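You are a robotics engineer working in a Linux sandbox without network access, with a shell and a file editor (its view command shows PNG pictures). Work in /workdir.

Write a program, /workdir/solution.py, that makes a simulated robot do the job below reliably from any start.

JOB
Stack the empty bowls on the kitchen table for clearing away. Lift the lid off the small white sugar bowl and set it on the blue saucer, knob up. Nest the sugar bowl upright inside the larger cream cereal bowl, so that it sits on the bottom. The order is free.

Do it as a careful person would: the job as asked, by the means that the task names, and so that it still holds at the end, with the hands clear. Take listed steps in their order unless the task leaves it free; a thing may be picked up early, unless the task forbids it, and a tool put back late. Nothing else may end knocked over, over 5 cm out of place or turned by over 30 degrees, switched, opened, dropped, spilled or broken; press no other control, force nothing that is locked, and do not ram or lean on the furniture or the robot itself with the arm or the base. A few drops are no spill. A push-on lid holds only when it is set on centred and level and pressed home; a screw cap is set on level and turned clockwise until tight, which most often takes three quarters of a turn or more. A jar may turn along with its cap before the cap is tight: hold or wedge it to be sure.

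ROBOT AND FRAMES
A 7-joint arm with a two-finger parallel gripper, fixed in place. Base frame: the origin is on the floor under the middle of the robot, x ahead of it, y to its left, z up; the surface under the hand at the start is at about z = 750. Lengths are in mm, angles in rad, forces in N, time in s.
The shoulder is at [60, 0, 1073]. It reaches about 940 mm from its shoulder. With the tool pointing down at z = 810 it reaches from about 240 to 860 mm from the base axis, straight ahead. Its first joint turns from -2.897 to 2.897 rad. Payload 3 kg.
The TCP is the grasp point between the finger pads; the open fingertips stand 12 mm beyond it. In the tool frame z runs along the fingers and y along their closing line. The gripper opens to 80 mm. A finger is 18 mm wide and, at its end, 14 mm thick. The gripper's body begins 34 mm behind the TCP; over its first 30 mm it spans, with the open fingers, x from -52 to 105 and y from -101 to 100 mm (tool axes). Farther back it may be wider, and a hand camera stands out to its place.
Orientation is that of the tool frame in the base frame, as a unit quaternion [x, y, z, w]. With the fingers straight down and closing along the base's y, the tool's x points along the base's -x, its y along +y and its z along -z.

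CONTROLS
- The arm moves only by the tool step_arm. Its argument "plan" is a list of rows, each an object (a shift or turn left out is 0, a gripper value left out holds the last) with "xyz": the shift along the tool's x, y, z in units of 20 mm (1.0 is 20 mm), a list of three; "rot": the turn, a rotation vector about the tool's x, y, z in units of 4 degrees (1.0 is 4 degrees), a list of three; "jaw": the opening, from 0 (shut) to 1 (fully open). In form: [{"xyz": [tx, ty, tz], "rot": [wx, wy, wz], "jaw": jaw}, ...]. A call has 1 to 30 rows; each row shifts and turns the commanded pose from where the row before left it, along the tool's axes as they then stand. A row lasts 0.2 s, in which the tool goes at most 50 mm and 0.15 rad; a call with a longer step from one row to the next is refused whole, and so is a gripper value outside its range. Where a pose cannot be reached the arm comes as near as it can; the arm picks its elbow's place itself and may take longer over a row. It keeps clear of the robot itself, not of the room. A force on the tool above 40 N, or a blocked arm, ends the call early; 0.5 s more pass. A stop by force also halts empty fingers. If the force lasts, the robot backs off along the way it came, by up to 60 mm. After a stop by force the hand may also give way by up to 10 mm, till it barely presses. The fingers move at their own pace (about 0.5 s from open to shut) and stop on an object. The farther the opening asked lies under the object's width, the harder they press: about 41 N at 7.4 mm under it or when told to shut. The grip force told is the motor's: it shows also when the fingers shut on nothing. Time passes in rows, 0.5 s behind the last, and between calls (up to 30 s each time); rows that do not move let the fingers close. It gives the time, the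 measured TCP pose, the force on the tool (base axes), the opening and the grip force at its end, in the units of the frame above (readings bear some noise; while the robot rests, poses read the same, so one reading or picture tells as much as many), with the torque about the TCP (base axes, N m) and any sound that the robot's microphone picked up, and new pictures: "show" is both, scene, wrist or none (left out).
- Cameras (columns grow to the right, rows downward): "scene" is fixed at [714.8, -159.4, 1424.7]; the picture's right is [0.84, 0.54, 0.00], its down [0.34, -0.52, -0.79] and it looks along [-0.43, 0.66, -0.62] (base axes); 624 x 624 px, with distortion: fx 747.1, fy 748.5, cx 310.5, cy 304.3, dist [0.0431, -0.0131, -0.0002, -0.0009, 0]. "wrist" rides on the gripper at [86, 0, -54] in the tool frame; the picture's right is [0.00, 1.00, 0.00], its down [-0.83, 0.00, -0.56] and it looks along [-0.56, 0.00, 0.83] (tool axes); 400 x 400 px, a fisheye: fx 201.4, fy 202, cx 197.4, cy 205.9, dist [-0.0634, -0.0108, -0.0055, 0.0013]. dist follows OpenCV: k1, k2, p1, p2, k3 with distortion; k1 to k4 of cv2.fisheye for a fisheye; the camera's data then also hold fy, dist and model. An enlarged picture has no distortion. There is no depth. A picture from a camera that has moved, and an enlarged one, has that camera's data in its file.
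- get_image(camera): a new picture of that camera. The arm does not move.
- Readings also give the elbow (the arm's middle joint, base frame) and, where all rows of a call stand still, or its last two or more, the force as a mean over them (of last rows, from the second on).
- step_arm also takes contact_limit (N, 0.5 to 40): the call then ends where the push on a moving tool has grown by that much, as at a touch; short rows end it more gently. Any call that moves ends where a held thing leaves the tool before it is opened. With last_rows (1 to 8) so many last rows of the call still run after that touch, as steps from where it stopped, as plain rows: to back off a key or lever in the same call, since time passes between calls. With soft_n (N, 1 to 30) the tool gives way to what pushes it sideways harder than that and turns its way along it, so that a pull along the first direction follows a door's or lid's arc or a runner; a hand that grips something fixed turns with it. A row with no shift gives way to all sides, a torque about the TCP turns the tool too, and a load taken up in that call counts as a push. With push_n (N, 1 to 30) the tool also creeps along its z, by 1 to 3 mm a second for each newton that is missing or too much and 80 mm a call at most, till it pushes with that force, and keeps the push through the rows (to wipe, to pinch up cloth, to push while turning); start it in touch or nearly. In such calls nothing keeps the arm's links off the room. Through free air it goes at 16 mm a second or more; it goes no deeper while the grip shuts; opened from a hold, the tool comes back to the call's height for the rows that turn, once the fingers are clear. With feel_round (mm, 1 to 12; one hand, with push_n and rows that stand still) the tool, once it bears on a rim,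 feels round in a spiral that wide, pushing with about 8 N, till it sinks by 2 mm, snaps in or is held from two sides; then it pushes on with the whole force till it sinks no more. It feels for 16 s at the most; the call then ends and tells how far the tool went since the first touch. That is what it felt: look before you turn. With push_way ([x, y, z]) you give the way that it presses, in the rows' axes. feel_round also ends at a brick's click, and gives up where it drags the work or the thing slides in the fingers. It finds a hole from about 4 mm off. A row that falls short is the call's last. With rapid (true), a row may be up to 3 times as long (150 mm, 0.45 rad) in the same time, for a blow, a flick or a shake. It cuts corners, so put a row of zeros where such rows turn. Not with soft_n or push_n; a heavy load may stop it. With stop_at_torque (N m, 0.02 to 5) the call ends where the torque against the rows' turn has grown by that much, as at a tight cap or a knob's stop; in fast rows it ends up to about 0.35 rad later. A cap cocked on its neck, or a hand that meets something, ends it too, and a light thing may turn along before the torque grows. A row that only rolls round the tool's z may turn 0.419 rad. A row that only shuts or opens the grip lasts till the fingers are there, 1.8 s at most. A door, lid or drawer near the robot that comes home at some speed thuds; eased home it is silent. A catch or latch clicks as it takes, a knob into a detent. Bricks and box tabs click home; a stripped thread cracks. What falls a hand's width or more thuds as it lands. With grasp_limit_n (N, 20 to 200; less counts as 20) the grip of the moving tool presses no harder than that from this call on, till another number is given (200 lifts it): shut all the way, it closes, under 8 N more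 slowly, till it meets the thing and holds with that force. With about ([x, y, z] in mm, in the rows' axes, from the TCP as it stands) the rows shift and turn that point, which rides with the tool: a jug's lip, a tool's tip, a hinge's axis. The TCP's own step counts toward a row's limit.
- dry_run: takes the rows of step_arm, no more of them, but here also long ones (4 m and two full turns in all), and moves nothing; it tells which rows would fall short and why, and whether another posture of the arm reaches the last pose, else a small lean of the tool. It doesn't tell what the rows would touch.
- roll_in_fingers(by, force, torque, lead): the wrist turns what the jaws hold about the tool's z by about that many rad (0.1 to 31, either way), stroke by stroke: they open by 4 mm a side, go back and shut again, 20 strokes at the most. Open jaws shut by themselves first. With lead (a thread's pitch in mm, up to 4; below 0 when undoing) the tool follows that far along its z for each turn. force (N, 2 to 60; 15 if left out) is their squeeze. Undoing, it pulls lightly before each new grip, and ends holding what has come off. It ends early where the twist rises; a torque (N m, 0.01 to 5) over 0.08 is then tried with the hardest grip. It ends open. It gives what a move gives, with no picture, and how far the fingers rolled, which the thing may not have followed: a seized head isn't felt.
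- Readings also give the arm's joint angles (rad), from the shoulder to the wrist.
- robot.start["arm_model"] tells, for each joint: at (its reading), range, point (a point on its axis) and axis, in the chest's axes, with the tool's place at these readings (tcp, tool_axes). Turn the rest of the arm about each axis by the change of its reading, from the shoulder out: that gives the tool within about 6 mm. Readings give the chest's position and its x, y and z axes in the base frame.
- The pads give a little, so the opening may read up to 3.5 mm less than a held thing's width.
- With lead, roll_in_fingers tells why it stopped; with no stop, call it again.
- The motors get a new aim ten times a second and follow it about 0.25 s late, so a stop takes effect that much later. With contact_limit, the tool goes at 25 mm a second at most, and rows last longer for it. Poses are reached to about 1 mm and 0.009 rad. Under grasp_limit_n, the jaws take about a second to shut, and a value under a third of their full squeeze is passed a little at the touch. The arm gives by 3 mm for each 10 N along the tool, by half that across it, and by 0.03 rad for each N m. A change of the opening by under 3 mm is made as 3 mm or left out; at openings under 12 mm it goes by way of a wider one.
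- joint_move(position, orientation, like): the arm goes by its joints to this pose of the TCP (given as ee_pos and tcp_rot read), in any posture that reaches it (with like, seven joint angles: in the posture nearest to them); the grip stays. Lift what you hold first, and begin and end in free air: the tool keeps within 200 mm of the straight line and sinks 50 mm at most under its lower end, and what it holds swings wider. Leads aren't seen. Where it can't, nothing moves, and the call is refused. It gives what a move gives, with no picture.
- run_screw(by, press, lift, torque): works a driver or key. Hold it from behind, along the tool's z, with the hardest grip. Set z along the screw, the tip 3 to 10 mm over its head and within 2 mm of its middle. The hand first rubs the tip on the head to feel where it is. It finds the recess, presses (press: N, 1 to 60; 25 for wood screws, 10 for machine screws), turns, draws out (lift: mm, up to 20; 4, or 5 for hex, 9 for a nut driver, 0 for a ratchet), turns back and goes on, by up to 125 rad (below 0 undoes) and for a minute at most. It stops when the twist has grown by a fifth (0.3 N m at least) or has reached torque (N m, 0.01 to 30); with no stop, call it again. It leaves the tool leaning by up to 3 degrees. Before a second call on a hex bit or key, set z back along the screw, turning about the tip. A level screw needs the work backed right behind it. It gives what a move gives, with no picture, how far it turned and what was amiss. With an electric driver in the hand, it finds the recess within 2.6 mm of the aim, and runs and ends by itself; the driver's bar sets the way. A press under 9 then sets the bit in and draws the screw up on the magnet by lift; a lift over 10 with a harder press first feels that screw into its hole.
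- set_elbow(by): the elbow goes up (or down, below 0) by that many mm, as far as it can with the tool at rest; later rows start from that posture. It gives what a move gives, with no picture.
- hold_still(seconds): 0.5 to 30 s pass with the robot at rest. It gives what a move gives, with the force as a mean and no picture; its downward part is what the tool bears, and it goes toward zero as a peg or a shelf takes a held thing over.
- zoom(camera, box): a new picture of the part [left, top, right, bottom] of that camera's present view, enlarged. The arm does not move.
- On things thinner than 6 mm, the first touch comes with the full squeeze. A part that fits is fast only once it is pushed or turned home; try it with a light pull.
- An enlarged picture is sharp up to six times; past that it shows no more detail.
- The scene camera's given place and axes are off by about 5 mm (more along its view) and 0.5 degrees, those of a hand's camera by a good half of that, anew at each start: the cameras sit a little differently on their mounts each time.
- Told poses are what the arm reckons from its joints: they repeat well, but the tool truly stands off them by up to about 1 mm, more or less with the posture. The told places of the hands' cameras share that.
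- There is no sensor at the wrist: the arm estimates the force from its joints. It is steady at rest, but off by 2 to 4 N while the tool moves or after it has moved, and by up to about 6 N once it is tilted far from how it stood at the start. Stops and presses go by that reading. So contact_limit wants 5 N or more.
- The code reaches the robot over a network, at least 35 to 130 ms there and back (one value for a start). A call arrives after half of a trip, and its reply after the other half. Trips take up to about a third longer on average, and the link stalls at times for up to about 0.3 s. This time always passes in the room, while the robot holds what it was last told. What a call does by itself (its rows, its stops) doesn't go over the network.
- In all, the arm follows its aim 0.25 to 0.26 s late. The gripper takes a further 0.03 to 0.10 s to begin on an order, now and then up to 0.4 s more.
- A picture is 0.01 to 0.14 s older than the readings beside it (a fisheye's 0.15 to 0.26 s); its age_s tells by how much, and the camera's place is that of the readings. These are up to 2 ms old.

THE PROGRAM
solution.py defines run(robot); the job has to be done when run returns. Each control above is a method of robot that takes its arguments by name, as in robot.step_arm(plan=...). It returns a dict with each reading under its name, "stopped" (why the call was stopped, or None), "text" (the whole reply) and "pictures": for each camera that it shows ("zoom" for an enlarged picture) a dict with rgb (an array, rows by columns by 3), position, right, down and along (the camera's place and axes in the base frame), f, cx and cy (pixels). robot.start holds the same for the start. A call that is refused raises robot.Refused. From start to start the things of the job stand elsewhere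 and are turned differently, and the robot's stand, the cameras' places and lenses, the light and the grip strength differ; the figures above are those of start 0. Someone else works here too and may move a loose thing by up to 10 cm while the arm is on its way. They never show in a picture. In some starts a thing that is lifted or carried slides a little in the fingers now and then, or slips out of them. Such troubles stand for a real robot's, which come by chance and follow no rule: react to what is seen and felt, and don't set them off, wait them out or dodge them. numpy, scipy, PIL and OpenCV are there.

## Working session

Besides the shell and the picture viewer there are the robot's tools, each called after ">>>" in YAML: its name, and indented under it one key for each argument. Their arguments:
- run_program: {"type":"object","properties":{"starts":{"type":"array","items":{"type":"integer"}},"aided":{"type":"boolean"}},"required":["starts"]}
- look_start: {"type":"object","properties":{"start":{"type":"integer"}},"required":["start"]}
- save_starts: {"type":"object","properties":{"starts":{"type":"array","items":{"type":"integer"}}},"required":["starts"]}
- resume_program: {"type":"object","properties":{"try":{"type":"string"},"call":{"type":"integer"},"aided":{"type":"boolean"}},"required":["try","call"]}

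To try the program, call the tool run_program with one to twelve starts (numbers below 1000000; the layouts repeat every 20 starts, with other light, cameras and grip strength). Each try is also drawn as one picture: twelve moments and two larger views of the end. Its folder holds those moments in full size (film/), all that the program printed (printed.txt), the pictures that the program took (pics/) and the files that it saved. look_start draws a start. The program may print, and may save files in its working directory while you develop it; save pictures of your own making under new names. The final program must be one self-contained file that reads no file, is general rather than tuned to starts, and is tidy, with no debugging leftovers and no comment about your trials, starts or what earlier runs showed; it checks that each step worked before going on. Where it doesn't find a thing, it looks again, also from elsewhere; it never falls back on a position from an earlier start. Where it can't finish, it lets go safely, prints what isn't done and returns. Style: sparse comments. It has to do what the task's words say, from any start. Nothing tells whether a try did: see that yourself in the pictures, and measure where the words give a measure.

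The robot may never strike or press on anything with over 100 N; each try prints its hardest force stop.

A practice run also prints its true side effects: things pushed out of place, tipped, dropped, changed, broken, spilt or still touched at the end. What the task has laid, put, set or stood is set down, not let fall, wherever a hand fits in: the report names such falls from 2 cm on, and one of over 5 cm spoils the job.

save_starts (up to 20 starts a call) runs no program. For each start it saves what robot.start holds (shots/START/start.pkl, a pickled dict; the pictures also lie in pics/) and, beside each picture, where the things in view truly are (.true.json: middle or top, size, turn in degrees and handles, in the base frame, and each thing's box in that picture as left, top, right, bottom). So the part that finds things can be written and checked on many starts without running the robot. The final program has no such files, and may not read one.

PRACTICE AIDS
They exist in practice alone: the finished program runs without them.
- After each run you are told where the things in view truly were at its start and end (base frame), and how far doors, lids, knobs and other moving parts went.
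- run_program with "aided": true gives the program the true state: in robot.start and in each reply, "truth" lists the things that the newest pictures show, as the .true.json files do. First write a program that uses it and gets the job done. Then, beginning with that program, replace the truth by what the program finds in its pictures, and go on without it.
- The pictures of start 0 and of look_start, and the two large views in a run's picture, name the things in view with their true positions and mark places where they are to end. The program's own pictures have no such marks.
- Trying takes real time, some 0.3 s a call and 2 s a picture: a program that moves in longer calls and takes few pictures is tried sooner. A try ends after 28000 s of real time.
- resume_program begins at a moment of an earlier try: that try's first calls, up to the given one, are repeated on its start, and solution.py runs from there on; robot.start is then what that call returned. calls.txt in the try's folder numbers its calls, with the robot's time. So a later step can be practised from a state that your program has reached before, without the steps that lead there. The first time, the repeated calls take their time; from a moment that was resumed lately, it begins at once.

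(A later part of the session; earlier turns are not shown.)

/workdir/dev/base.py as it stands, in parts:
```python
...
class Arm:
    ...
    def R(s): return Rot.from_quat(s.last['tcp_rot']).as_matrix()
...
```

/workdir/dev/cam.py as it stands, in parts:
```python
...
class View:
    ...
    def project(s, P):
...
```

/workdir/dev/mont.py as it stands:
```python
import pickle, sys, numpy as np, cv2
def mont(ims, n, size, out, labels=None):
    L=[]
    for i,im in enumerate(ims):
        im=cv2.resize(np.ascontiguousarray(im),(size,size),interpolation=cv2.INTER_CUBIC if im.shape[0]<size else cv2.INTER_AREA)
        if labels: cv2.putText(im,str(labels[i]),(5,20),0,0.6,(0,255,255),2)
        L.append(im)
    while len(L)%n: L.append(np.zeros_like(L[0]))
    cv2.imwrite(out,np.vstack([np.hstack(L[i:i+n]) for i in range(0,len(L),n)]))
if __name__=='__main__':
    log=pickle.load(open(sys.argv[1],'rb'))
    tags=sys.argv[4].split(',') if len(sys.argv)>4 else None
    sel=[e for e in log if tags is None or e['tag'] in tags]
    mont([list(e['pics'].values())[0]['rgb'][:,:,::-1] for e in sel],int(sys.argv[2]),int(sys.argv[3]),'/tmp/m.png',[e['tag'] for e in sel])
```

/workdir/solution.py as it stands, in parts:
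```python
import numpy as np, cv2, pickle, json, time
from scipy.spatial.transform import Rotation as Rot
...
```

```bash
cd /workdir; cat > dev/shape.py <<'EOF'
import numpy as np, cv2
from scipy.spatial.transform import Rotation as Rot
UP = np.array([0, 0, 1.0])
def unit(v): return v / (np.linalg.norm(v, axis=-1, keepdims=True) + 1e-12)
def basis(axis):
    x = unit(np.cross([0, 1, 0] if abs(axis[1]) < 0.9 else [1, 0, 0], axis))
    return np.stack([x, np.cross(axis, x), axis], 1)

class Shape:
    def __init__(self, section):
        p = np.array(section, float); self.section = p
        self.radius, self.height = p.max(0)
        self.solid = np.zeros((2 * int(self.height) + 6, 2 * int(self.radius) + 6), np.uint8)
        cv2.fillPoly(self.solid, [np.round((p + [0, 1]) * 2 * 16).astype(np.int32)], 1, shift=4)
        self.solid = cv2.erode(self.solid, np.ones((3, 3), np.uint8))
        t = unit(np.diff(p, axis=0)); n = np.c_[t[:, 1], -t[:, 0]]
        # each corner once for each of its two faces
        self.p = np.stack([p[:-1], p[1:]], 1).reshape(-1, 2)
        self.n = np.repeat(n, 2, 0)
    def inside(self, q):
        i = np.clip(np.rint((q[..., 2] + 1) * 2), 0, self.solid.shape[0] - 1).astype(int)
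        j = np.minimum(np.rint(np.hypot(q[..., 0], q[..., 1]) * 2), self.solid.shape[1] - 1).astype(int)
        return self.solid[i, j] > 0
    def contour(self, eye, gap=3.0):
        a = np.linspace(0, 2 * np.pi, int(2 * np.pi * self.radius / gap), endpoint=False)
        e = np.c_[np.cos(a), np.sin(a), 0 * a]
        P = self.p[:, :1, None] * e + self.p[:, 1:, None] * UP
        N = self.n[:, :1, None] * e + self.n[:, 1:, None] * UP
        g = np.sum(N * (eye - P), -1)
        i, j = np.nonzero((g[1:-1:2] * g[2::2]) < 0)
        i = 2 * i + 1
        w = (g[i, j] / (g[i, j] - g[i + 1, j]))[:, None]
        pts, nrm = [P[i, j]], [unit(N[i, j] * (1 - w) + N[i + 1, j] * w)]
        D, az = np.hypot(*eye[:2]) + 1e-6, np.arctan2(eye[1], eye[0])
        for (p0, p1), n in zip(self.p.reshape(-1, 2, 2), self.n[::2]):
            c = n[0] * p0[0] + n[1] * (p0[1] - eye[2])
            if abs(c) < abs(n[0]) * D:
                k = max(1, int(np.linalg.norm(p1 - p0) / gap))
                q = p0 + (np.arange(k)[:, None] + .5) / k * (p1 - p0)
                for s in (-1, 1):
                    b = az + s * np.arccos(c / (n[0] * D)); e1 = np.array([np.cos(b), np.sin(b), 0])
                    pts.append(q[:, :1] * e1 + q[:, 1:] * UP); nrm.append(np.tile(n[0] * e1 + n[1] * UP, (k, 1)))
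        P, N = np.vstack(pts), np.vstack(nrm)
        _, k = np.unique(np.rint(P / gap) @ [1, 1e3, 1e6], return_index=True)
        P, N = P[k], N[k]
        d = unit(eye - P); s = np.arange(-2 * self.radius, 2 * self.radius, 2.0)
        hit = self.inside((P + 0.5 * N)[:, None] + d[:, None] * s[:, None])
        ok = ~hit[:, s > 0].any(1)
        return P[ok], N[ok], ~hit[ok].any(1)

BOWL = Shape([(0, 0), (29, 0), (29, 5), (33, 9), (39, 16), (43, 24), (44.5, 31), (43.7, 38), (41, 47), (37.5, 57), (37.3, 59.5), (38.6, 61.5), (38.6, 63.5), (37.5, 65), (35, 65), (34, 63), (34, 57), (37.5, 47), (41, 31), (36, 17), (27, 7), (0, 6)])
LID = Shape([(0, 8), (30, 8), (30, 0), (33, 0), (33, 7), (38.5, 7), (39, 9), (37, 10.5), (25, 15), (12, 18), (6, 19), (5, 24), (8, 26.5), (9.6, 30), (9.2, 33), (6.5, 35.5), (0, 36)])
SAUCER = Shape([(0, 0), (35, 0), (36, 4), (55, 9), (74, 17), (75, 19), (73.5, 20), (55, 12.5), (34, 7.5), (32, 6), (0, 6)])
CEREAL = Shape([(0, 0), (36, 0), (36, 6), (50, 15), (62, 30), (70, 48), (75, 66), (74, 68), (72, 68), (71, 66), (66, 48), (58, 31), (47, 17), (33, 8), (0, 8)])
EOF
cat > dev/data.py <<'EOF'
import pickle, glob, json, numpy as np
from cam import View
NAMES={'sugar bowl':32.5,'sugar bowl lid':18,'saucer':10,'cereal bowl':34}
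def foot(x): return np.array(x['centre'],float)-[0,0,NAMES[x['name']]]
def load(pattern):
    for f in sorted(glob.glob(pattern+'/log.pkl')):
        for e in pickle.load(open(f,'rb')):
            e['run']=f.split('/')[1]; e['pic']=list(e['pics'].values())[0]
            e['t']={x['name']:x for x in (e['truth'] or []) if 'centre' in x and x['name'] in NAMES}
            e['t']={**{k:v for k,v in e.get('all',{}).items() if k in NAMES},**e['t']}
            yield e
EOF
cat > /tmp/a.py <<'EOF'
import sys; sys.path.insert(0,'dev')
from cam import *; from shape import *; from data import *; import time
S={'sugar bowl':BOWL,'sugar bowl lid':LID,'saucer':SAUCER,'cereal bowl':CEREAL}
E={e['tag']:e for e in load('runs/002*')}
E.update({'b'+e['tag']:e for e in load('runs/004_start26')})
tiles=[]
for tag,names in [('sb',['sugar bowl','sugar bowl lid']),('s11z',['sugar bowl']),('w3z',['sugar bowl','sugar bowl lid']),('w12z',['sugar bowl']),('w14',['cereal bowl']),('w11',['saucer','sugar bowl lid']),('bsurveys',['cereal bowl']),('bsurveys',['saucer']),('bdone',['cereal bowl','sugar bowl'])]:
    e=E[tag]; v=View(e['pic']); U=[]
    for n in names:
        o=foot(e['t'][n]); t0=time.time()
        P,N,out=S[n].contour(v.pos-o, 2.0); print(len(P),round(time.time()-t0,4),end='; ')
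        U.append((v.project(P+o),out))
    A=np.vstack([u for u,_ in U]); c=(A.min(0)+A.max(0))/2; h=(A.max(0)-A.min(0)).max()*.6; k=600/(2*h)
    im=cv2.warpAffine(v.rgb[:,:,::-1],np.array([[k,0,300-k*c[0]],[0,k,300-k*c[1]]]),(600,600),flags=cv2.INTER_CUBIC)
    im=cv2.convertScaleAbs(im,alpha=1.4)
    for u,out in U:
        for q,o in zip(u,out): cv2.circle(im,tuple(np.rint((q-c)*k+300).astype(int)),1,(0,0,255) if o else (0,255,0),-1)
    tiles.append(im)
cv2.imwrite('/tmp/m.png',np.vstack([np.hstack(tiles[i:i+3]) for i in (0,3,6)]))
EOF
python3 /tmp/a.py
```

```text
307 0.0054; 199 0.0024; 307 0.0033; 307 0.0033; 170 0.002; 310 0.0035; 227 0.003; 219 0.0024; 159 0.0019; 354 0.0056; 224 0.0029; 226 0.0029; 313 0.0026; 
```

View /tmp/m.png

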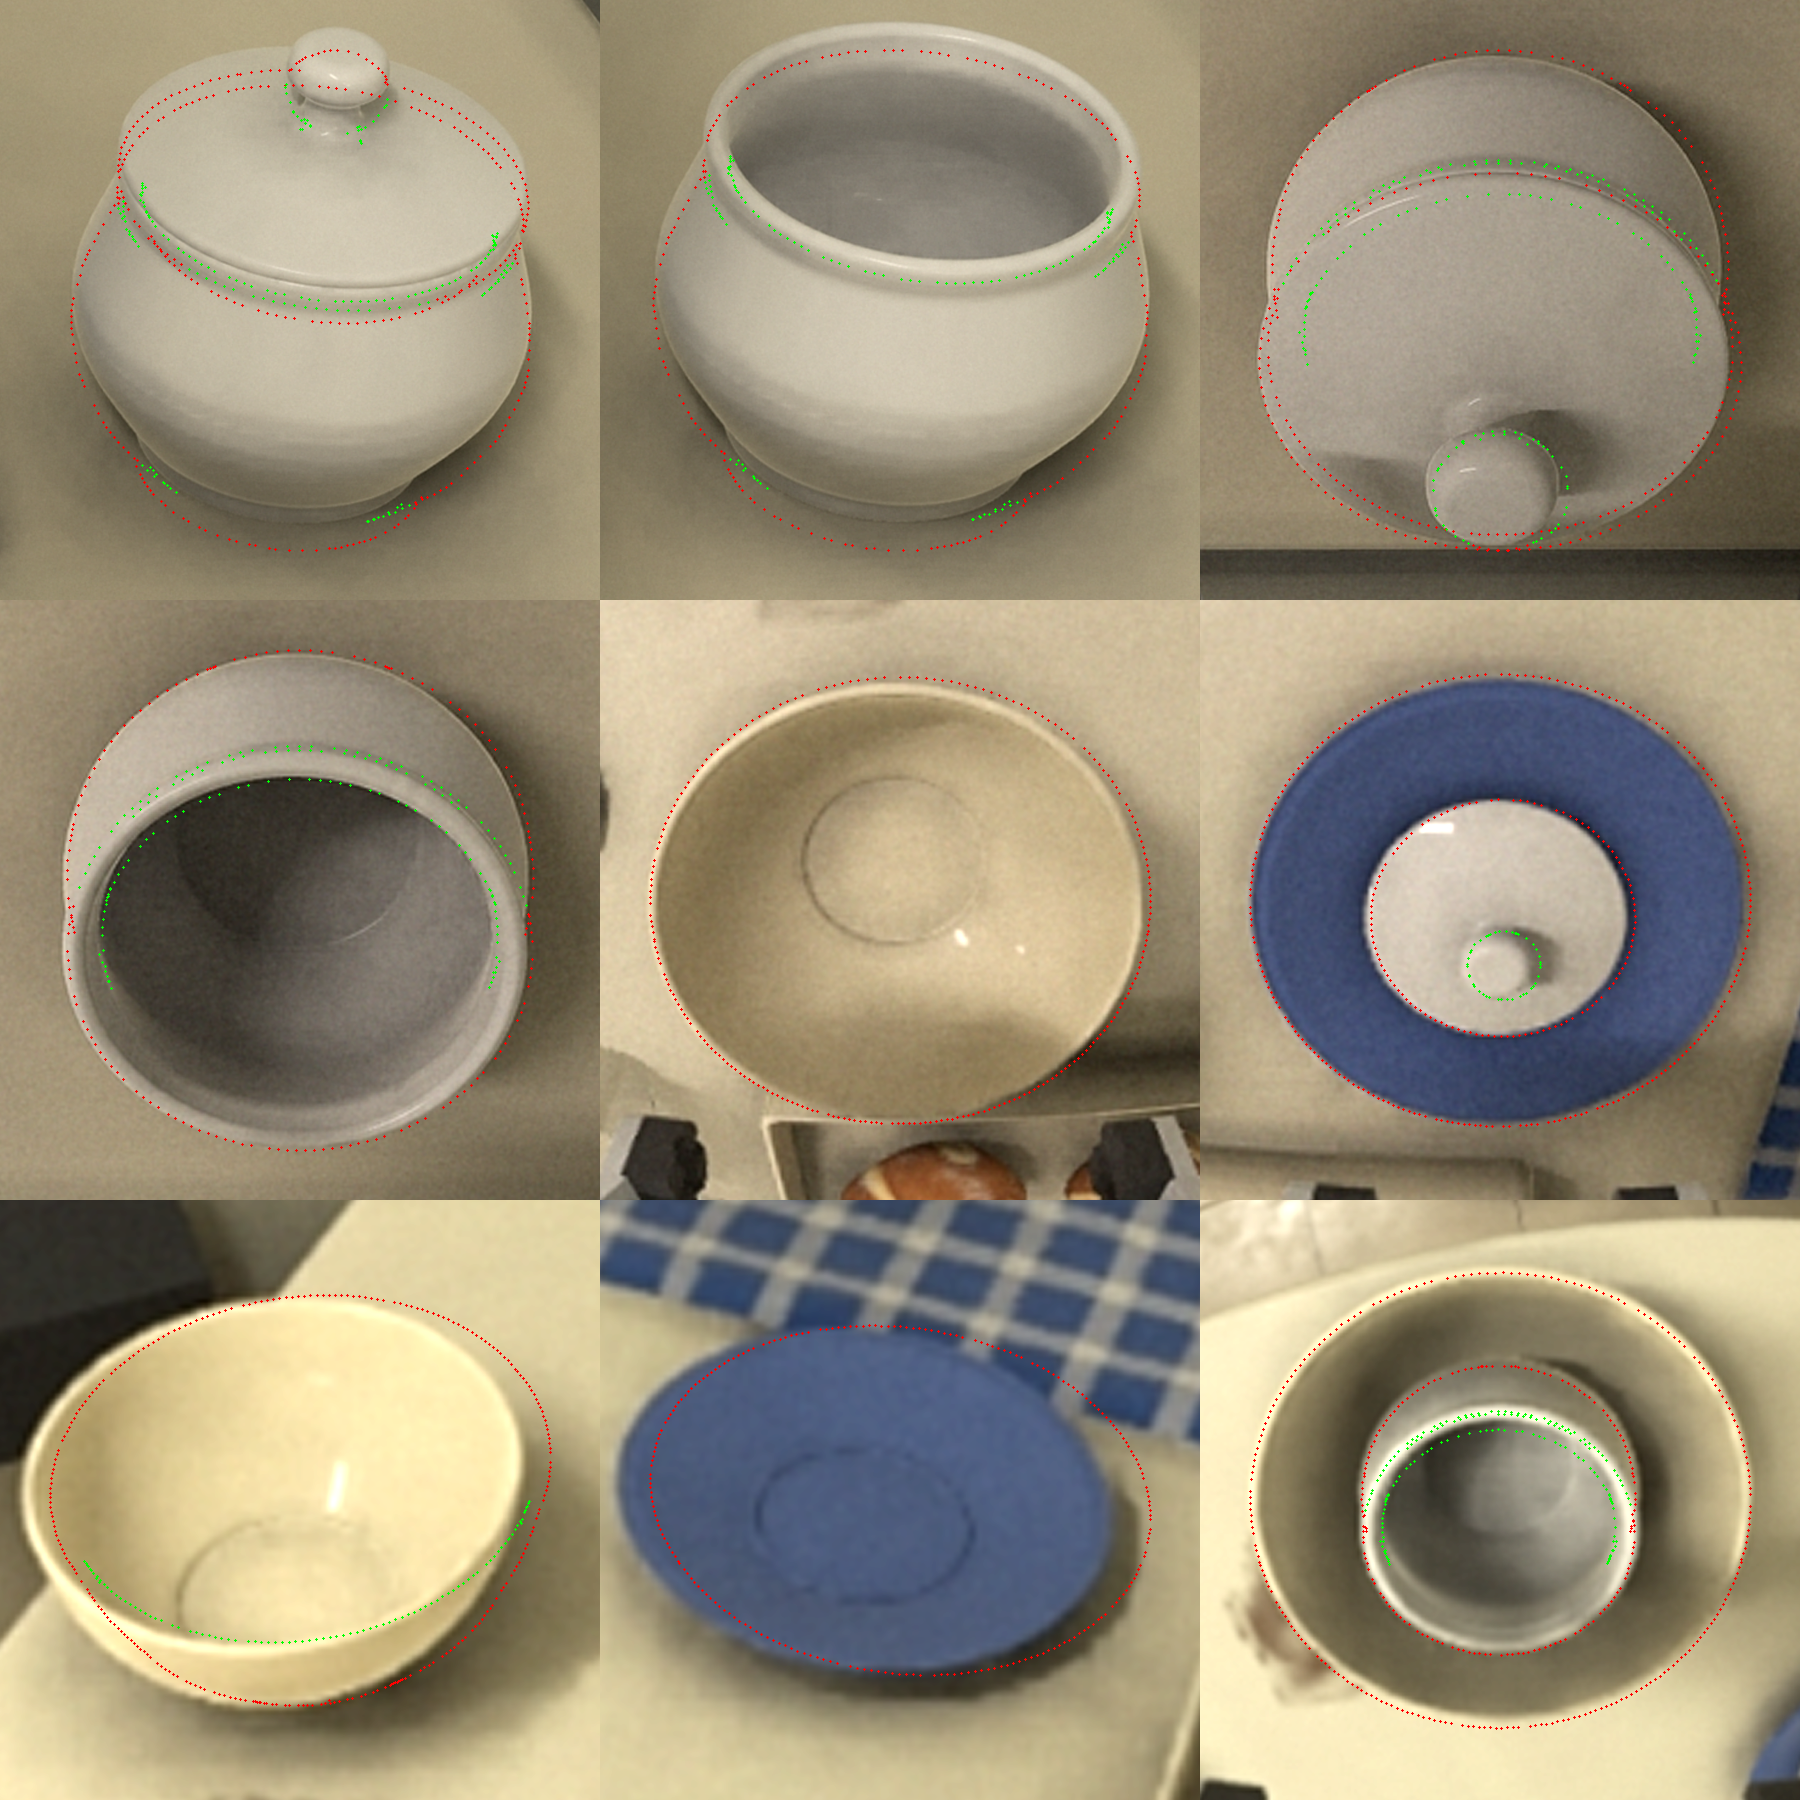

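```bash
cd /workdir; cat > /tmp/a.py <<'EOF'
import sys; sys.path.insert(0,'dev')
from cam import *; from shape import *; from data import *
def feats(rgb):
    f=np.log(cv2.GaussianBlur(rgb.astype(np.float32),(0,0),0.8)+4)
    return np.dstack([f.mean(2),f[...,0]-f[...,2],f[...,1]-(f[...,0]+f[...,2])/2])
def table(v,F):
    g=np.stack(np.meshgrid(np.arange(-100,900,15.),np.arange(-700,900,15.),[750.]),-1).reshape(-1,3)
    r=np.hypot(g[:,0],g[:,1]); g=g[(r>300)&(r<850)]
    u=v.project(g); ok=(np.linalg.norm(u-v.c,axis=1)<(190 if v.fish else 1e4))&(u>0).all(1)&(u<len(F)-1).all(1)&((g-v.pos)@v.R[2]>0)
    u=u[ok].astype(int); s=F[u[:,1],u[:,0]]
    s=s[s[:,0]>np.median(s[:,0])]
    m=np.median(s,0)
    for _ in range(5):
        w=np.exp(-np.sum(((s-m)/[.3,.04,.03])**2,1)/2); m=w@s/w.sum()
    return m
tiles=[]
for e in load('runs/004_start2[0-9]'):
    if e['tag'] not in('survey','surveys','prelid','prebowl','done'): continue
    v=View(e['pic']); F=feats(v.rgb); m=table(v,F); out=f"{e['run'][-2:]} {e['tag']:8s} T{np.round(m,2)}"
    for n,(r,z) in {'sugar bowl':(25,63),'saucer':(52,12),'cereal bowl':(62,60)}.items():
        if n not in e['t']: continue
        a=np.linspace(0,6.28,40); P=foot(e['t'][n])+np.c_[r*np.cos(a),r*np.sin(a),z+0*a]
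        u=v.project(P).astype(int)
        if (u>0).all() and (u<len(F)).all() and (not v.fish or np.linalg.norm(u-v.c,axis=1).max()<190):
            out+=f" {n[:3]}{np.round(np.median(F[u[:,1],u[:,0]],0)-m,2)}"
    if e['run'][-1] in '0257': print(out)
    if e['run'][-1] in '0257':
        tiles.append(cv2.resize(cv2.applyColorMap(np.clip(128+(F[...,1]-m[1])*500,0,255).astype(np.uint8),cv2.COLORMAP_JET),(380,380)))
cv2.imwrite('/tmp/m.png',np.vstack([np.hstack(tiles[i:i+5]) for i in range(0,20,5)]))
EOF
python3 /tmp/a.py
```

```text
20 survey   T[4.78 0.28 0.07] sug[ 0.22 -0.14 -0.04]
20 surveys  T[4.92 0.24 0.07] sug[ 0.09 -0.12 -0.04] sau[-0.6  -0.78 -0.15] cer[0.01 0.08 0.02]
20 prelid   T[4.84 0.27 0.07] sug[ 0.19 -0.14 -0.04]
20 prebowl  T[4.74 0.28 0.08] sug[-0.48 -0.12 -0.04]
20 done     T[5.14 0.23 0.06] sug[-0.59 -0.05 -0.02] sau[-0.93 -0.69 -0.13] cer[-0.78  0.11  0.02]
22 survey   T[4.63 0.33 0.1 ] sug[ 0.16 -0.14 -0.03]
22 surveys  T[4.93 0.26 0.09] sug[ 0.01 -0.11 -0.03] sau[-0.57 -0.77 -0.15] cer[-0.17  0.08  0.02]
22 prelid   T[4.6  0.33 0.1 ] sug[ 0.19 -0.14 -0.03]
22 prebowl  T[4.51 0.33 0.1 ] sug[-0.44 -0.12 -0.04]
22 done     T[4.99 0.29 0.09] sug[-0.76 -0.06 -0.02] cer[-0.81  0.11  0.02]
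25 survey   T[4.9  0.31 0.1 ] sug[ 0.25 -0.14 -0.04]
25 surveys  T[5.   0.48 0.06] sug[ 0.08 -0.13 -0.04] sau[-0.63 -0.73 -0.15]
25 prelid   T[4.84 0.31 0.1 ] sug[ 0.22 -0.15 -0.04]
25 prebowl  T[4.73 0.31 0.1 ] sug[-0.53 -0.12 -0.03]
25 done     T[5.09 0.27 0.09] sug[-0.67 -0.08 -0.02] sau[-0.96 -0.55 -0.11] cer[-0.8   0.09  0.02]
27 survey   T[4.8  0.15 0.08] sug[ 0.13 -0.13 -0.04]
27 surveys  T[5.09 0.22 0.06] sug[-0.06 -0.1  -0.03] sau[-0.72 -0.73 -0.14] cer[-0.23  0.13  0.03]
27 prelid   T[4.83 0.14 0.08] sug[ 0.2  -0.13 -0.03]
27 prebowl  T[4.74 0.15 0.08] sug[-0.42 -0.12 -0.03]
27 done     T[4.99 0.12 0.07] sug[-0.66 -0.09 -0.02] sau[-1.19 -0.61 -0.11] cer[-0.8   0.1   0.02]
```

View /tmp/m.png

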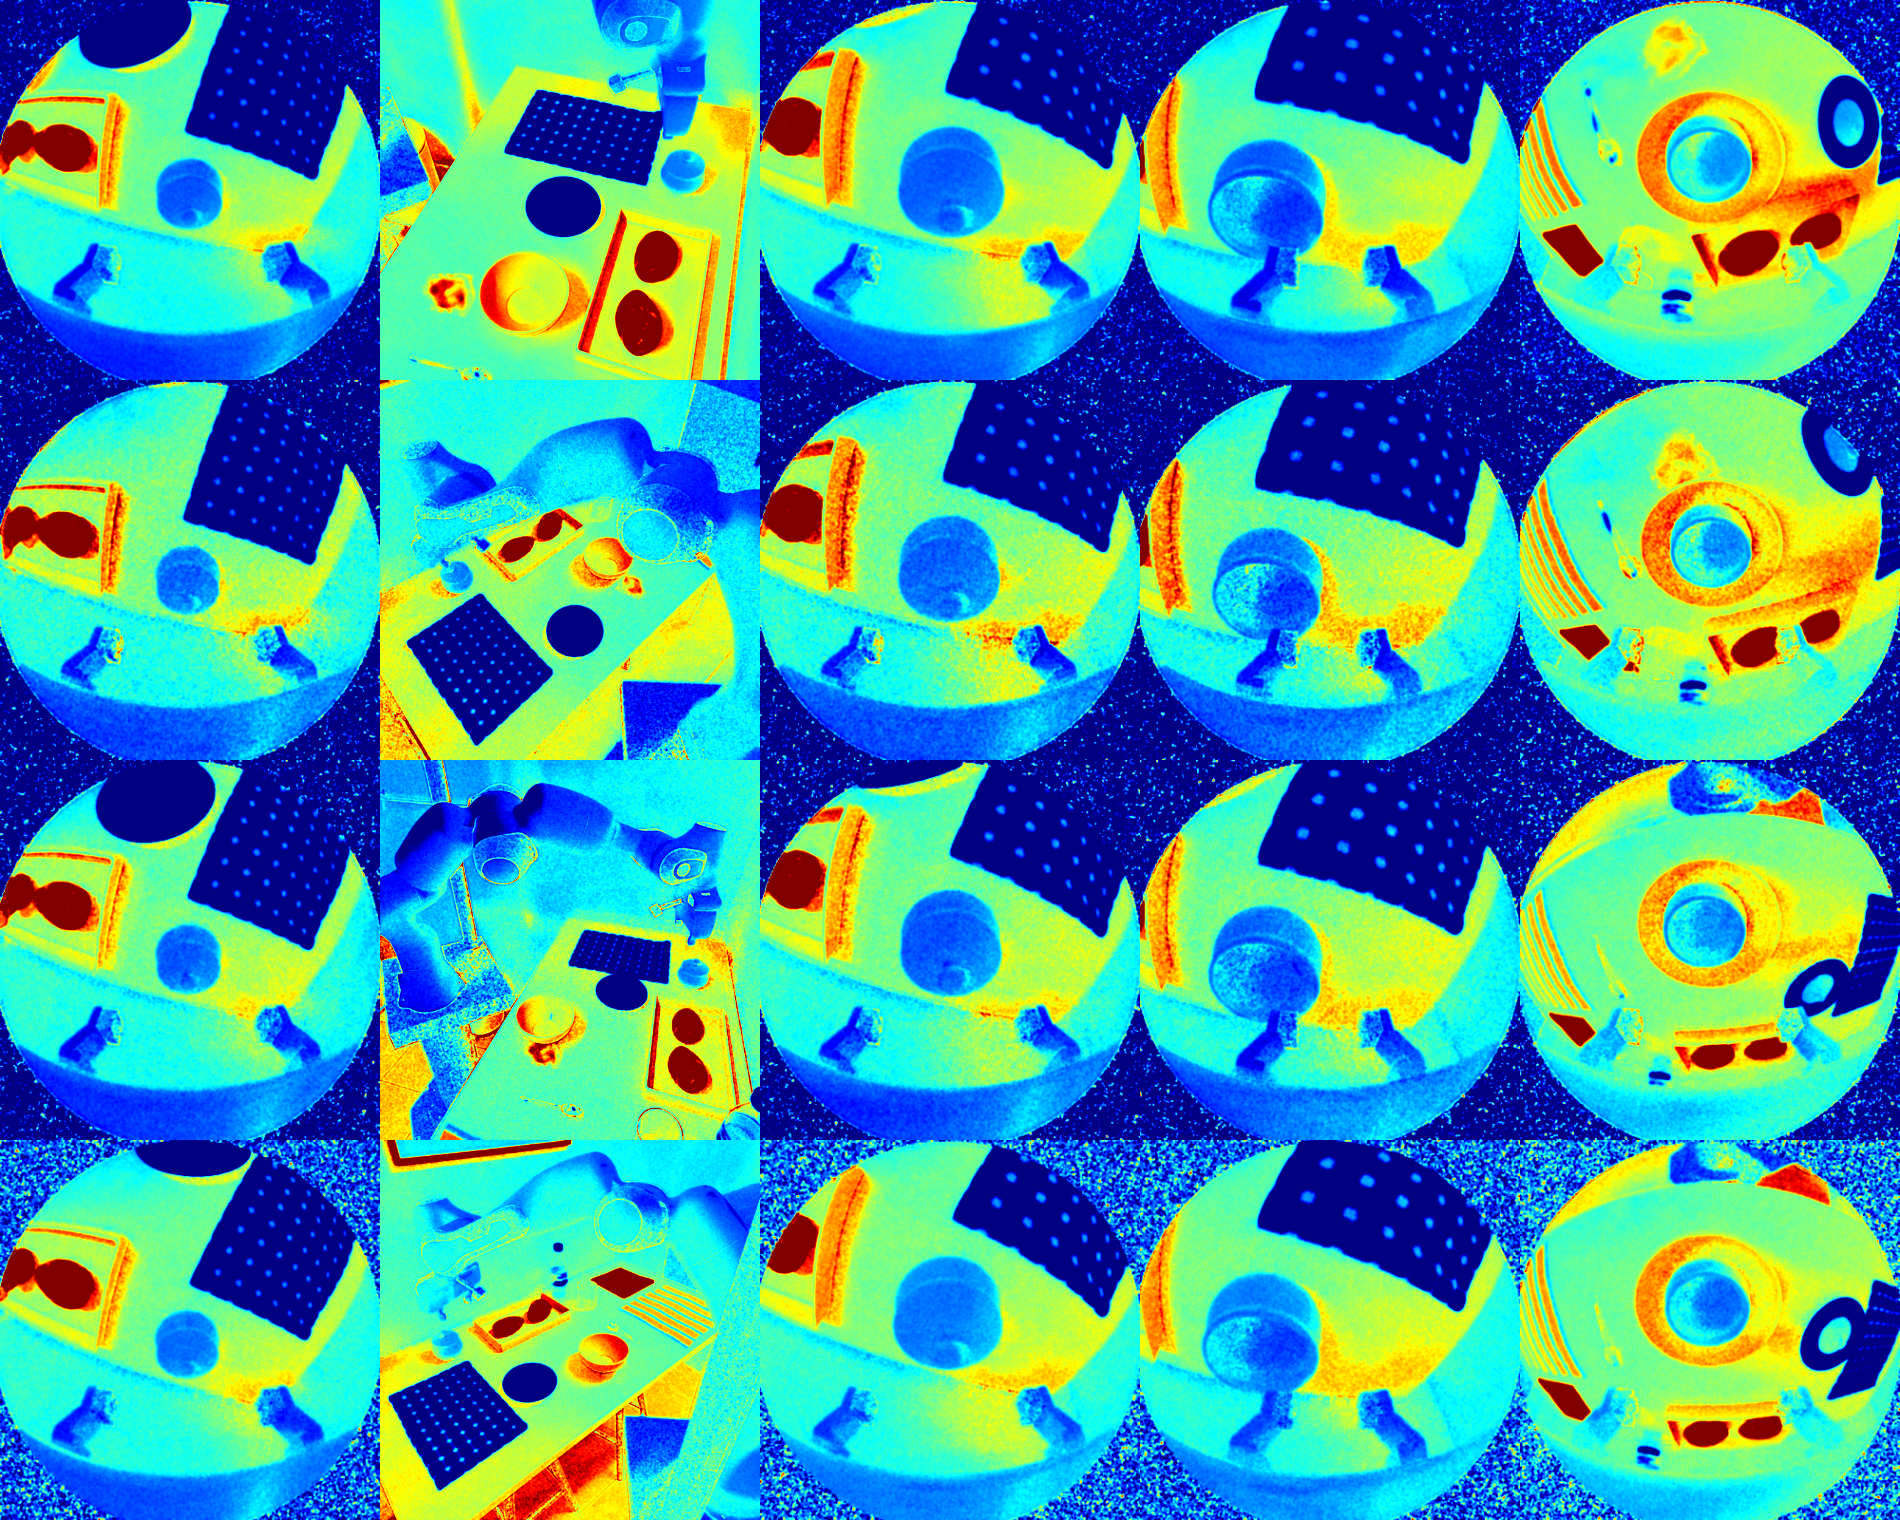

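```bash
cd /workdir; python3 - <<'EOF'
s=open('solution.py').read()
s=s.replace("import numpy as np, cv2, pickle, json, time","""import numpy as np, cv2, pickle, json, time, builtins
def print(*a):
    with open('notes.txt', 'a') as f: builtins.print(*a, file=f)""")
open('solution.py','w').write(s)
EOF
python3 dev/mont.py runs/004_start20/log.pkl 4 400 lidlow,liddown,liddone,liddones; cat runs/004_start20/calls.txt | cut -c1-120 | sed -n 18,28p
```

```text
18 14.3 s step_arm
19 15.8 s step_arm
20 15.9 s get_image
21 16.9 s step_arm
22 17.9 s step_arm
23 18.9 s step_arm
24 18.9 s get_image
25 19.0 s get_image
26 20.9 s step_arm
27 21.0 s get_image
28 22.5 s step_arm
```

View /tmp/m.png

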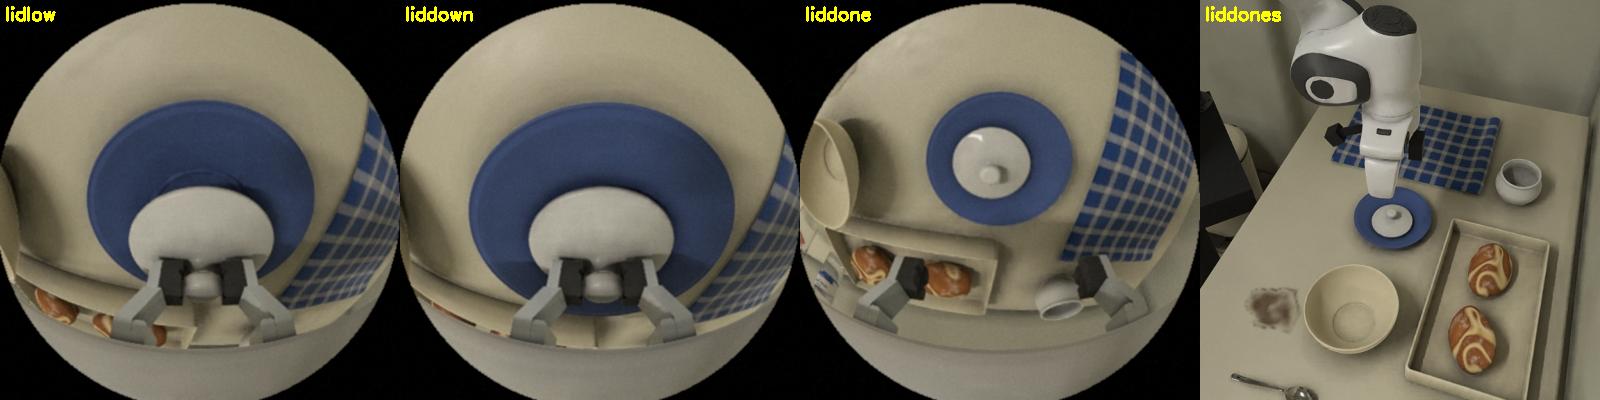

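>>> run_program:
  starts: [32,33,34,35,36,37,38,39,40,41,42,43]
  aided: true

```text
start 32: the program ran to its end; ended at 29 s after 40 calls; force stops 0; side effects: none; picture: runs/005_start32/film.png
truly, at the start (base frame, mm): sugar bowl lid middle [431.0, 757.0, 826.0], turned -15.0 degrees; saucer middle [308.0, 474.0, 760.0], turned 54.0 degrees; sugar bowl middle [431.0, 757.0, 782.0], turned -15.0 degrees; cereal bowl top [401.0, 295.0, 758.0], turned 135.0 degrees; cereal bowl middle [401.0, 295.0, 784.0], turned 135.0 degrees; teaspoon middle [580.0, 198.0, 757.0], turned 45.0 degrees
truly, at the end (base frame, mm): sugar bowl lid middle [309.0, 474.0, 774.0], turned -16.0 degrees; saucer middle [308.0, 474.0, 760.0], turned 54.0 degrees; sugar bowl middle [365.0, 724.0, 788.0], turned -8.0 degrees; cereal bowl top [401.0, 295.0, 758.0], turned 135.0 degrees; tea towel middle [202.0, 656.0, 753.0], its own corners [[3.0, 620.0, 751.0], [8.0, 618.0, 753.0], [12.0, 623.0, 754.0], [15.0, 626.0, 756.0]], 26% lying open; bread roll middle [567.0, 599.0, 776.0]; bread tray middle [616.0, 553.0, 770.0], turned -45.0 degrees; bread roll middle [661.0, 503.0, 778.0]; cereal bowl middle [401.0, 295.0, 784.0], turned 135.0 degrees

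start 33: the program ran to its end; ended at 42 s after 51 calls; force stops 0; side effects: none; picture: runs/005_start33/film.png
truly, at the start (base frame, mm): sugar bowl lid middle [431.0, 757.0, 826.0], turned -15.0 degrees; saucer middle [375.0, 530.0, 760.0], turned -45.0 degrees; sugar bowl middle [431.0, 757.0, 782.0], turned -15.0 degrees; cereal bowl top [494.0, 358.0, 758.0], turned -61.0 degrees; tea towel middle [202.0, 657.0, 753.0], its own corners [[3.0, 619.0, 751.0], [8.0, 617.0, 753.0], [12.0, 623.0, 754.0], [15.0, 626.0, 756.0]], 26% lying open
truly, at the end (base frame, mm): sugar bowl lid middle [375.0, 531.0, 774.0], turned -19.0 degrees; saucer middle [375.0, 530.0, 760.0], turned -45.0 degrees; sugar bowl middle [495.0, 359.0, 790.0], turned -40.0 degrees; cereal bowl top [493.0, 358.0, 758.0], turned -61.0 degrees; cereal bowl middle [493.0, 358.0, 784.0], turned -61.0 degrees; teaspoon middle [580.0, 198.0, 757.0], turned 45.0 degrees; bread roll middle [661.0, 503.0, 778.0]; bread tray middle [617.0, 553.0, 770.0], turned -45.0 degrees; bread roll middle [567.0, 599.0, 776.0]; tumbler middle [754.0, 330.0, 796.0], turned -45.0 degrees; water bottle middle [827.0, 445.0, 856.0], turned -45.0 degrees

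start 34: the program ran to its end; ended at 41 s after 51 calls; force stops 0; side effects: none; picture: runs/005_start34/film.png
truly, at the start (base frame, mm): sugar bowl lid middle [740.0, 180.0, 826.0], turned -60.0 degrees; saucer middle [422.0, 64.0, 760.0], turned -180.0 degrees; sugar bowl middle [740.0, 180.0, 782.0], turned -60.0 degrees; cereal bowl top [313.0, -144.0, 758.0], turned -164.0 degrees; lid middle [800.0, -320.0, 960.0], turned -90.0 degrees; teaspoon middle [450.0, -320.0, 757.0], turned 0.0 degrees; cereal bowl middle [313.0, -144.0, 784.0], turned -164.0 degrees; tumbler middle [667.0, -350.0, 796.0], turned -90.0 degrees; bread roll middle [723.0, -162.0, 778.0]; water bottle middle [800.0, -320.0, 856.0], turned -90.0 degrees
truly, at the end (base frame, mm): sugar bowl lid middle [422.0, 64.0, 774.0], turned -65.0 degrees; saucer middle [422.0, 64.0, 760.0], turned -180.0 degrees; sugar bowl middle [311.0, -147.0, 790.0], turned -103.0 degrees; cereal bowl top [313.0, -144.0, 758.0], turned -164.0 degrees; cereal bowl middle [313.0, -144.0, 784.0], turned -164.0 degrees; teaspoon middle [450.0, -320.0, 757.0], turned 0.0 degrees; tumbler middle [667.0, -350.0, 796.0], turned -90.0 degrees; bread roll middle [723.0, -162.0, 778.0]

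start 35: the program ran to its end; ended at 42 s after 51 calls; force stops 0; side effects: none; picture: runs/005_start35/film.png
truly, at the start (base frame, mm): sugar bowl lid middle [396.0, 721.0, 826.0], turned -15.0 degrees; saucer middle [317.0, 444.0, 760.0], turned -143.0 degrees; sugar bowl middle [396.0, 721.0, 782.0], turned -15.0 degrees; cereal bowl top [381.0, 200.0, 758.0], turned 23.0 degrees; cereal bowl middle [381.0, 200.0, 784.0], turned 23.0 degrees; teaspoon middle [544.0, 163.0, 757.0], turned 45.0 degrees; tumbler middle [719.0, 295.0, 796.0], turned -45.0 degrees; bread roll middle [626.0, 468.0, 778.0]; lid middle [792.0, 410.0, 960.0], turned -45.0 degrees; bread tray middle [581.0, 518.0, 770.0], turned -45.0 degrees; bread roll middle [532.0, 564.0, 776.0]
truly, at the end (base frame, mm): sugar bowl lid middle [317.0, 444.0, 774.0], turned -20.0 degrees; saucer middle [317.0, 444.0, 760.0], turned -143.0 degrees; sugar bowl middle [381.0, 199.0, 790.0], turned -47.0 degrees; cereal bowl top [381.0, 201.0, 758.0], turned 24.0 degrees; cereal bowl middle [381.0, 201.0, 784.0], turned 24.0 degrees; teaspoon middle [544.0, 163.0, 757.0], turned 45.0 degrees; tumbler middle [719.0, 295.0, 796.0], turned -45.0 degrees; bread roll middle [626.0, 468.0, 778.0]; bread tray middle [581.0, 518.0, 770.0], turned -45.0 degrees; bread roll middle [532.0, 564.0, 776.0]; dish cloth middle [699.0, -38.0, 751.0], its own corners [[477.0, -35.0, 751.0], [690.0, -251.0, 751.0], [910.0, -42.0, 751.0], [698.0, 174.0, 751.0]], 100% lying open

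start 36: the program ran to its end; ended at 46 s after 51 calls; force stops 0; side effects: none; picture: runs/005_start36/film.png
truly, at the start (base frame, mm): sugar bowl lid middle [466.0, 721.0, 826.0], turned -15.0 degrees; saucer middle [294.0, 342.0, 760.0], turned 132.0 degrees; sugar bowl middle [466.0, 721.0, 782.0], turned -15.0 degrees; cereal bowl top [429.0, 161.0, 758.0], turned -22.0 degrees; tea towel middle [237.0, 621.0, 753.0], its own corners [[38.0, 584.0, 751.0], [43.0, 582.0, 753.0], [47.0, 587.0, 754.0], [50.0, 591.0, 756.0]], 26% lying open
truly, at the end (base frame, mm): sugar bowl lid middle [294.0, 342.0, 774.0], turned -20.0 degrees; saucer middle [294.0, 342.0, 760.0], turned 132.0 degrees; sugar bowl middle [428.0, 160.0, 790.0], turned -52.0 degrees; cereal bowl top [429.0, 161.0, 758.0], turned -22.0 degrees; cereal bowl middle [429.0, 161.0, 784.0], turned -22.0 degrees; teaspoon middle [615.0, 163.0, 757.0], turned 45.0 degrees; tumbler middle [790.0, 295.0, 796.0], turned -45.0 degrees; dish cloth middle [770.0, -37.0, 751.0], its own corners [[548.0, -35.0, 751.0], [760.0, -251.0, 751.0], [981.0, -42.0, 751.0], [769.0, 174.0, 751.0]], 100% lying open; bread roll middle [697.0, 468.0, 778.0]

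start 37: the program ran to its end; ended at 45 s after 51 calls; force stops 0; side effects: none; picture: runs/005_start37/film.png
truly, at the start (base frame, mm): sugar bowl lid middle [396.0, 792.0, 826.0], turned -15.0 degrees; saucer middle [407.0, 502.0, 760.0], turned 135.0 degrees; sugar bowl middle [396.0, 792.0, 782.0], turned -15.0 degrees; cereal bowl top [277.0, 342.0, 758.0], turned 138.0 degrees
truly, at the end (base frame, mm): sugar bowl lid middle [408.0, 501.0, 774.0], turned -27.0 degrees; saucer middle [407.0, 502.0, 760.0], turned 135.0 degrees; sugar bowl middle [277.0, 342.0, 790.0], turned -22.0 degrees; cereal bowl top [275.0, 344.0, 758.0], turned 139.0 degrees; cereal bowl middle [275.0, 344.0, 784.0], turned 139.0 degrees; teaspoon middle [544.0, 234.0, 757.0], turned 45.0 degrees; tea towel middle [166.0, 692.0, 753.0], its own corners [[-33.0, 655.0, 751.0], [-28.0, 653.0, 753.0], [-24.0, 658.0, 754.0], [-21.0, 661.0, 756.0]], 26% lying open; bread roll middle [531.0, 635.0, 776.0]; bread tray middle [581.0, 589.0, 770.0], turned -45.0 degrees; bread roll middle [626.0, 539.0, 778.0]

start 38: the program ran to its end; ended at 42 s after 51 calls; force stops 0; side effects: none; picture: runs/005_start38/film.png
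truly, at the start (base frame, mm): sugar bowl lid middle [431.0, 686.0, 826.0], turned -15.0 degrees; saucer middle [380.0, 422.0, 760.0], turned -43.0 degrees; sugar bowl middle [431.0, 686.0, 782.0], turned -15.0 degrees; cereal bowl top [359.0, 208.0, 758.0], turned 135.0 degrees; cereal bowl middle [359.0, 208.0, 784.0], turned 135.0 degrees; teaspoon middle [580.0, 128.0, 757.0], turned 45.0 degrees
truly, at the end (base frame, mm): sugar bowl lid middle [380.0, 423.0, 774.0], turned -24.0 degrees; saucer middle [380.0, 422.0, 760.0], turned -43.0 degrees; sugar bowl middle [359.0, 208.0, 790.0], turned -42.0 degrees; cereal bowl top [359.0, 208.0, 758.0], turned 135.0 degrees; cereal bowl middle [359.0, 208.0, 784.0], turned 135.0 degrees; teaspoon middle [580.0, 128.0, 757.0], turned 45.0 degrees; bread roll middle [661.0, 433.0, 778.0]; bread roll middle [567.0, 529.0, 776.0]; bread tray middle [616.0, 482.0, 770.0], turned -45.0 degrees; tumbler middle [754.0, 260.0, 796.0], turned -45.0 degrees; tea towel middle [202.0, 586.0, 753.0], its own corners [[3.0, 549.0, 751.0], [7.0, 547.0, 753.0], [11.0, 552.0, 754.0], [15.0, 555.0, 756.0]], 26% lying open

start 39: the program ran to its end; ended at 44 s after 51 calls; force stops 0; side effects: none; picture: runs/005_start39/film.png
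truly, at the start (base frame, mm): sugar bowl lid middle [431.0, 757.0, 826.0], turned -15.0 degrees; saucer middle [305.0, 457.0, 760.0], turned 33.0 degrees; sugar bowl middle [431.0, 757.0, 782.0], turned -15.0 degrees; cereal bowl top [425.0, 206.0, 758.0], turned 137.0 degrees; cereal bowl middle [425.0, 206.0, 784.0], turned 137.0 degrees; teaspoon middle [580.0, 198.0, 757.0], turned 45.0 degrees
truly, at the end (base frame, mm): sugar bowl lid middle [306.0, 457.0, 774.0], turned -17.0 degrees; saucer middle [305.0, 457.0, 760.0], turned 33.0 degrees; sugar bowl middle [424.0, 207.0, 790.0], turned -49.0 degrees; cereal bowl top [424.0, 207.0, 758.0], turned 137.0 degrees; cereal bowl middle [424.0, 207.0, 784.0], turned 137.0 degrees; teaspoon middle [580.0, 198.0, 757.0], turned 45.0 degrees; tumbler middle [754.0, 331.0, 796.0], turned -45.0 degrees; bread roll middle [661.0, 503.0, 778.0]; dish cloth middle [735.0, -2.0, 751.0], its own corners [[513.0, 0.0, 751.0], [725.0, -215.0, 751.0], [946.0, -6.0, 751.0], [733.0, 209.0, 751.0]], 100% lying open; bread tray middle [616.0, 553.0, 770.0], turned -45.0 degrees; bread roll middle [567.0, 599.0, 776.0]

start 40: the program ran to its end; ended at 38 s after 51 calls; force stops 0; side effects: none; picture: runs/005_start40/film.png
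truly, at the start (base frame, mm): sugar bowl lid middle [431.0, 686.0, 826.0], turned -15.0 degrees; saucer middle [379.0, 434.0, 760.0], turned 71.0 degrees; sugar bowl middle [431.0, 686.0, 782.0], turned -15.0 degrees; cereal bowl top [540.0, 281.0, 758.0], turned 127.0 degrees; cereal bowl middle [540.0, 281.0, 784.0], turned 127.0 degrees; teaspoon middle [580.0, 127.0, 757.0], turned 45.0 degrees
truly, at the end (base frame, mm): sugar bowl lid middle [379.0, 434.0, 774.0], turned -23.0 degrees; saucer middle [379.0, 434.0, 760.0], turned 71.0 degrees; sugar bowl middle [539.0, 281.0, 790.0], turned -47.0 degrees; cereal bowl top [540.0, 282.0, 758.0], turned 127.0 degrees; cereal bowl middle [540.0, 282.0, 784.0], turned 127.0 degrees; teaspoon middle [580.0, 127.0, 757.0], turned 45.0 degrees; bread roll middle [661.0, 433.0, 778.0]; tumbler middle [754.0, 260.0, 796.0], turned -45.0 degrees; bread tray middle [617.0, 482.0, 770.0], turned -45.0 degrees; bread roll middle [567.0, 528.0, 776.0]; lid middle [827.0, 375.0, 960.0], turned -45.0 degrees; water bottle middle [827.0, 375.0, 856.0], turned -45.0 degrees; dish cloth middle [735.0, -73.0, 751.0], its own corners [[513.0, -71.0, 751.0], [725.0, -286.0, 751.0], [946.0, -77.0, 751.0], [733.0, 138.0, 751.0]], 100% lying open

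start 41: the program ran to its end; ended at 43 s after 51 calls; force stops 0; side effects: none; picture: runs/005_start41/film.png
truly, at the start (base frame, mm): sugar bowl lid middle [840.0, 280.0, 826.0], turned -60.0 degrees; saucer middle [569.0, 147.0, 760.0], turned 44.0 degrees; sugar bowl middle [840.0, 280.0, 782.0], turned -60.0 degrees; cereal bowl top [558.0, -89.0, 758.0], turned -168.0 degrees; tea towel middle [607.0, 372.0, 753.0], its own corners [[440.0, 486.0, 751.0], [442.0, 481.0, 753.0], [449.0, 482.0, 754.0], [453.0, 482.0, 756.0]], 26% lying open
truly, at the end (base frame, mm): sugar bowl lid middle [569.0, 147.0, 774.0], turned -61.0 degrees; saucer middle [569.0, 147.0, 760.0], turned 44.0 degrees; sugar bowl middle [558.0, -88.0, 790.0], turned -91.0 degrees; cereal bowl top [558.0, -89.0, 758.0], turned -168.0 degrees; cereal bowl middle [558.0, -89.0, 784.0], turned -168.0 degrees; teaspoon middle [550.0, -220.0, 757.0], turned 0.0 degrees; tumbler middle [767.0, -250.0, 796.0], turned -90.0 degrees; bread roll middle [823.0, -62.0, 778.0]; bread tray middle [827.0, 5.0, 770.0], turned -90.0 degrees; bread roll middle [824.0, 73.0, 776.0]; water bottle middle [900.0, -220.0, 856.0], turned -90.0 degrees; dish cloth middle [518.0, -471.0, 751.0], its own corners [[362.0, -312.0, 751.0], [360.0, -615.0, 751.0], [664.0, -623.0, 751.0], [666.0, -321.0, 751.0]], 100% lying open

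start 42: the program ran to its end; ended at 41 s after 51 calls; force stops 0; side effects: none; picture: runs/005_start42/film.png
truly, at the start (base frame, mm): sugar bowl lid middle [431.0, 686.0, 826.0], turned -15.0 degrees; saucer middle [284.0, 338.0, 760.0], turned 32.0 degrees; sugar bowl middle [431.0, 686.0, 782.0], turned -15.0 degrees; cereal bowl top [509.0, 243.0, 758.0], turned -24.0 degrees
truly, at the end (base frame, mm): sugar bowl lid middle [284.0, 338.0, 774.0], turned -21.0 degrees; saucer middle [284.0, 338.0, 760.0], turned 32.0 degrees; sugar bowl middle [509.0, 243.0, 790.0], turned -47.0 degrees; cereal bowl top [508.0, 245.0, 758.0], turned -24.0 degrees; cereal bowl middle [508.0, 245.0, 784.0], turned -24.0 degrees; teaspoon middle [580.0, 127.0, 757.0], turned 45.0 degrees; bread roll middle [661.0, 433.0, 778.0]; tumbler middle [754.0, 260.0, 796.0], turned -45.0 degrees; bread tray middle [617.0, 482.0, 770.0], turned -45.0 degrees; bread roll middle [567.0, 528.0, 776.0]; water bottle middle [827.0, 375.0, 856.0], turned -45.0 degrees; dish cloth middle [735.0, -73.0, 751.0], its own corners [[513.0, -71.0, 751.0], [725.0, -286.0, 751.0], [946.0, -77.0, 751.0], [733.0, 138.0, 751.0]], 100% lying open

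start 43: the program ran to its end; ended at 39 s after 51 calls; force stops 0; side effects: none; picture: runs/005_start43/film.png
truly, at the start (base frame, mm): sugar bowl lid middle [740.0, 230.0, 826.0], turned -60.0 degrees; saucer middle [540.0, 110.0, 760.0], turned -90.0 degrees; sugar bowl middle [740.0, 230.0, 782.0], turned -60.0 degrees; cereal bowl top [386.0, -98.0, 758.0], turned -106.0 degrees; tea towel middle [507.0, 322.0, 753.0], its own corners [[340.0, 436.0, 751.0], [342.0, 431.0, 753.0], [349.0, 432.0, 754.0], [353.0, 432.0, 756.0]], 26% lying open
truly, at the end (base frame, mm): sugar bowl lid middle [540.0, 110.0, 774.0], turned -62.0 degrees; saucer middle [540.0, 110.0, 760.0], turned -90.0 degrees; sugar bowl middle [386.0, -99.0, 790.0], turned -95.0 degrees; cereal bowl top [386.0, -98.0, 758.0], turned -106.0 degrees; cereal bowl middle [386.0, -98.0, 784.0], turned -106.0 degrees; teaspoon middle [450.0, -270.0, 757.0], turned 0.0 degrees; bread roll middle [723.0, -112.0, 778.0]; tumbler middle [667.0, -300.0, 796.0], turned -90.0 degrees; bread tray middle [727.0, -45.0, 770.0], turned -90.0 degrees; bread roll middle [724.0, 23.0, 776.0]
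```

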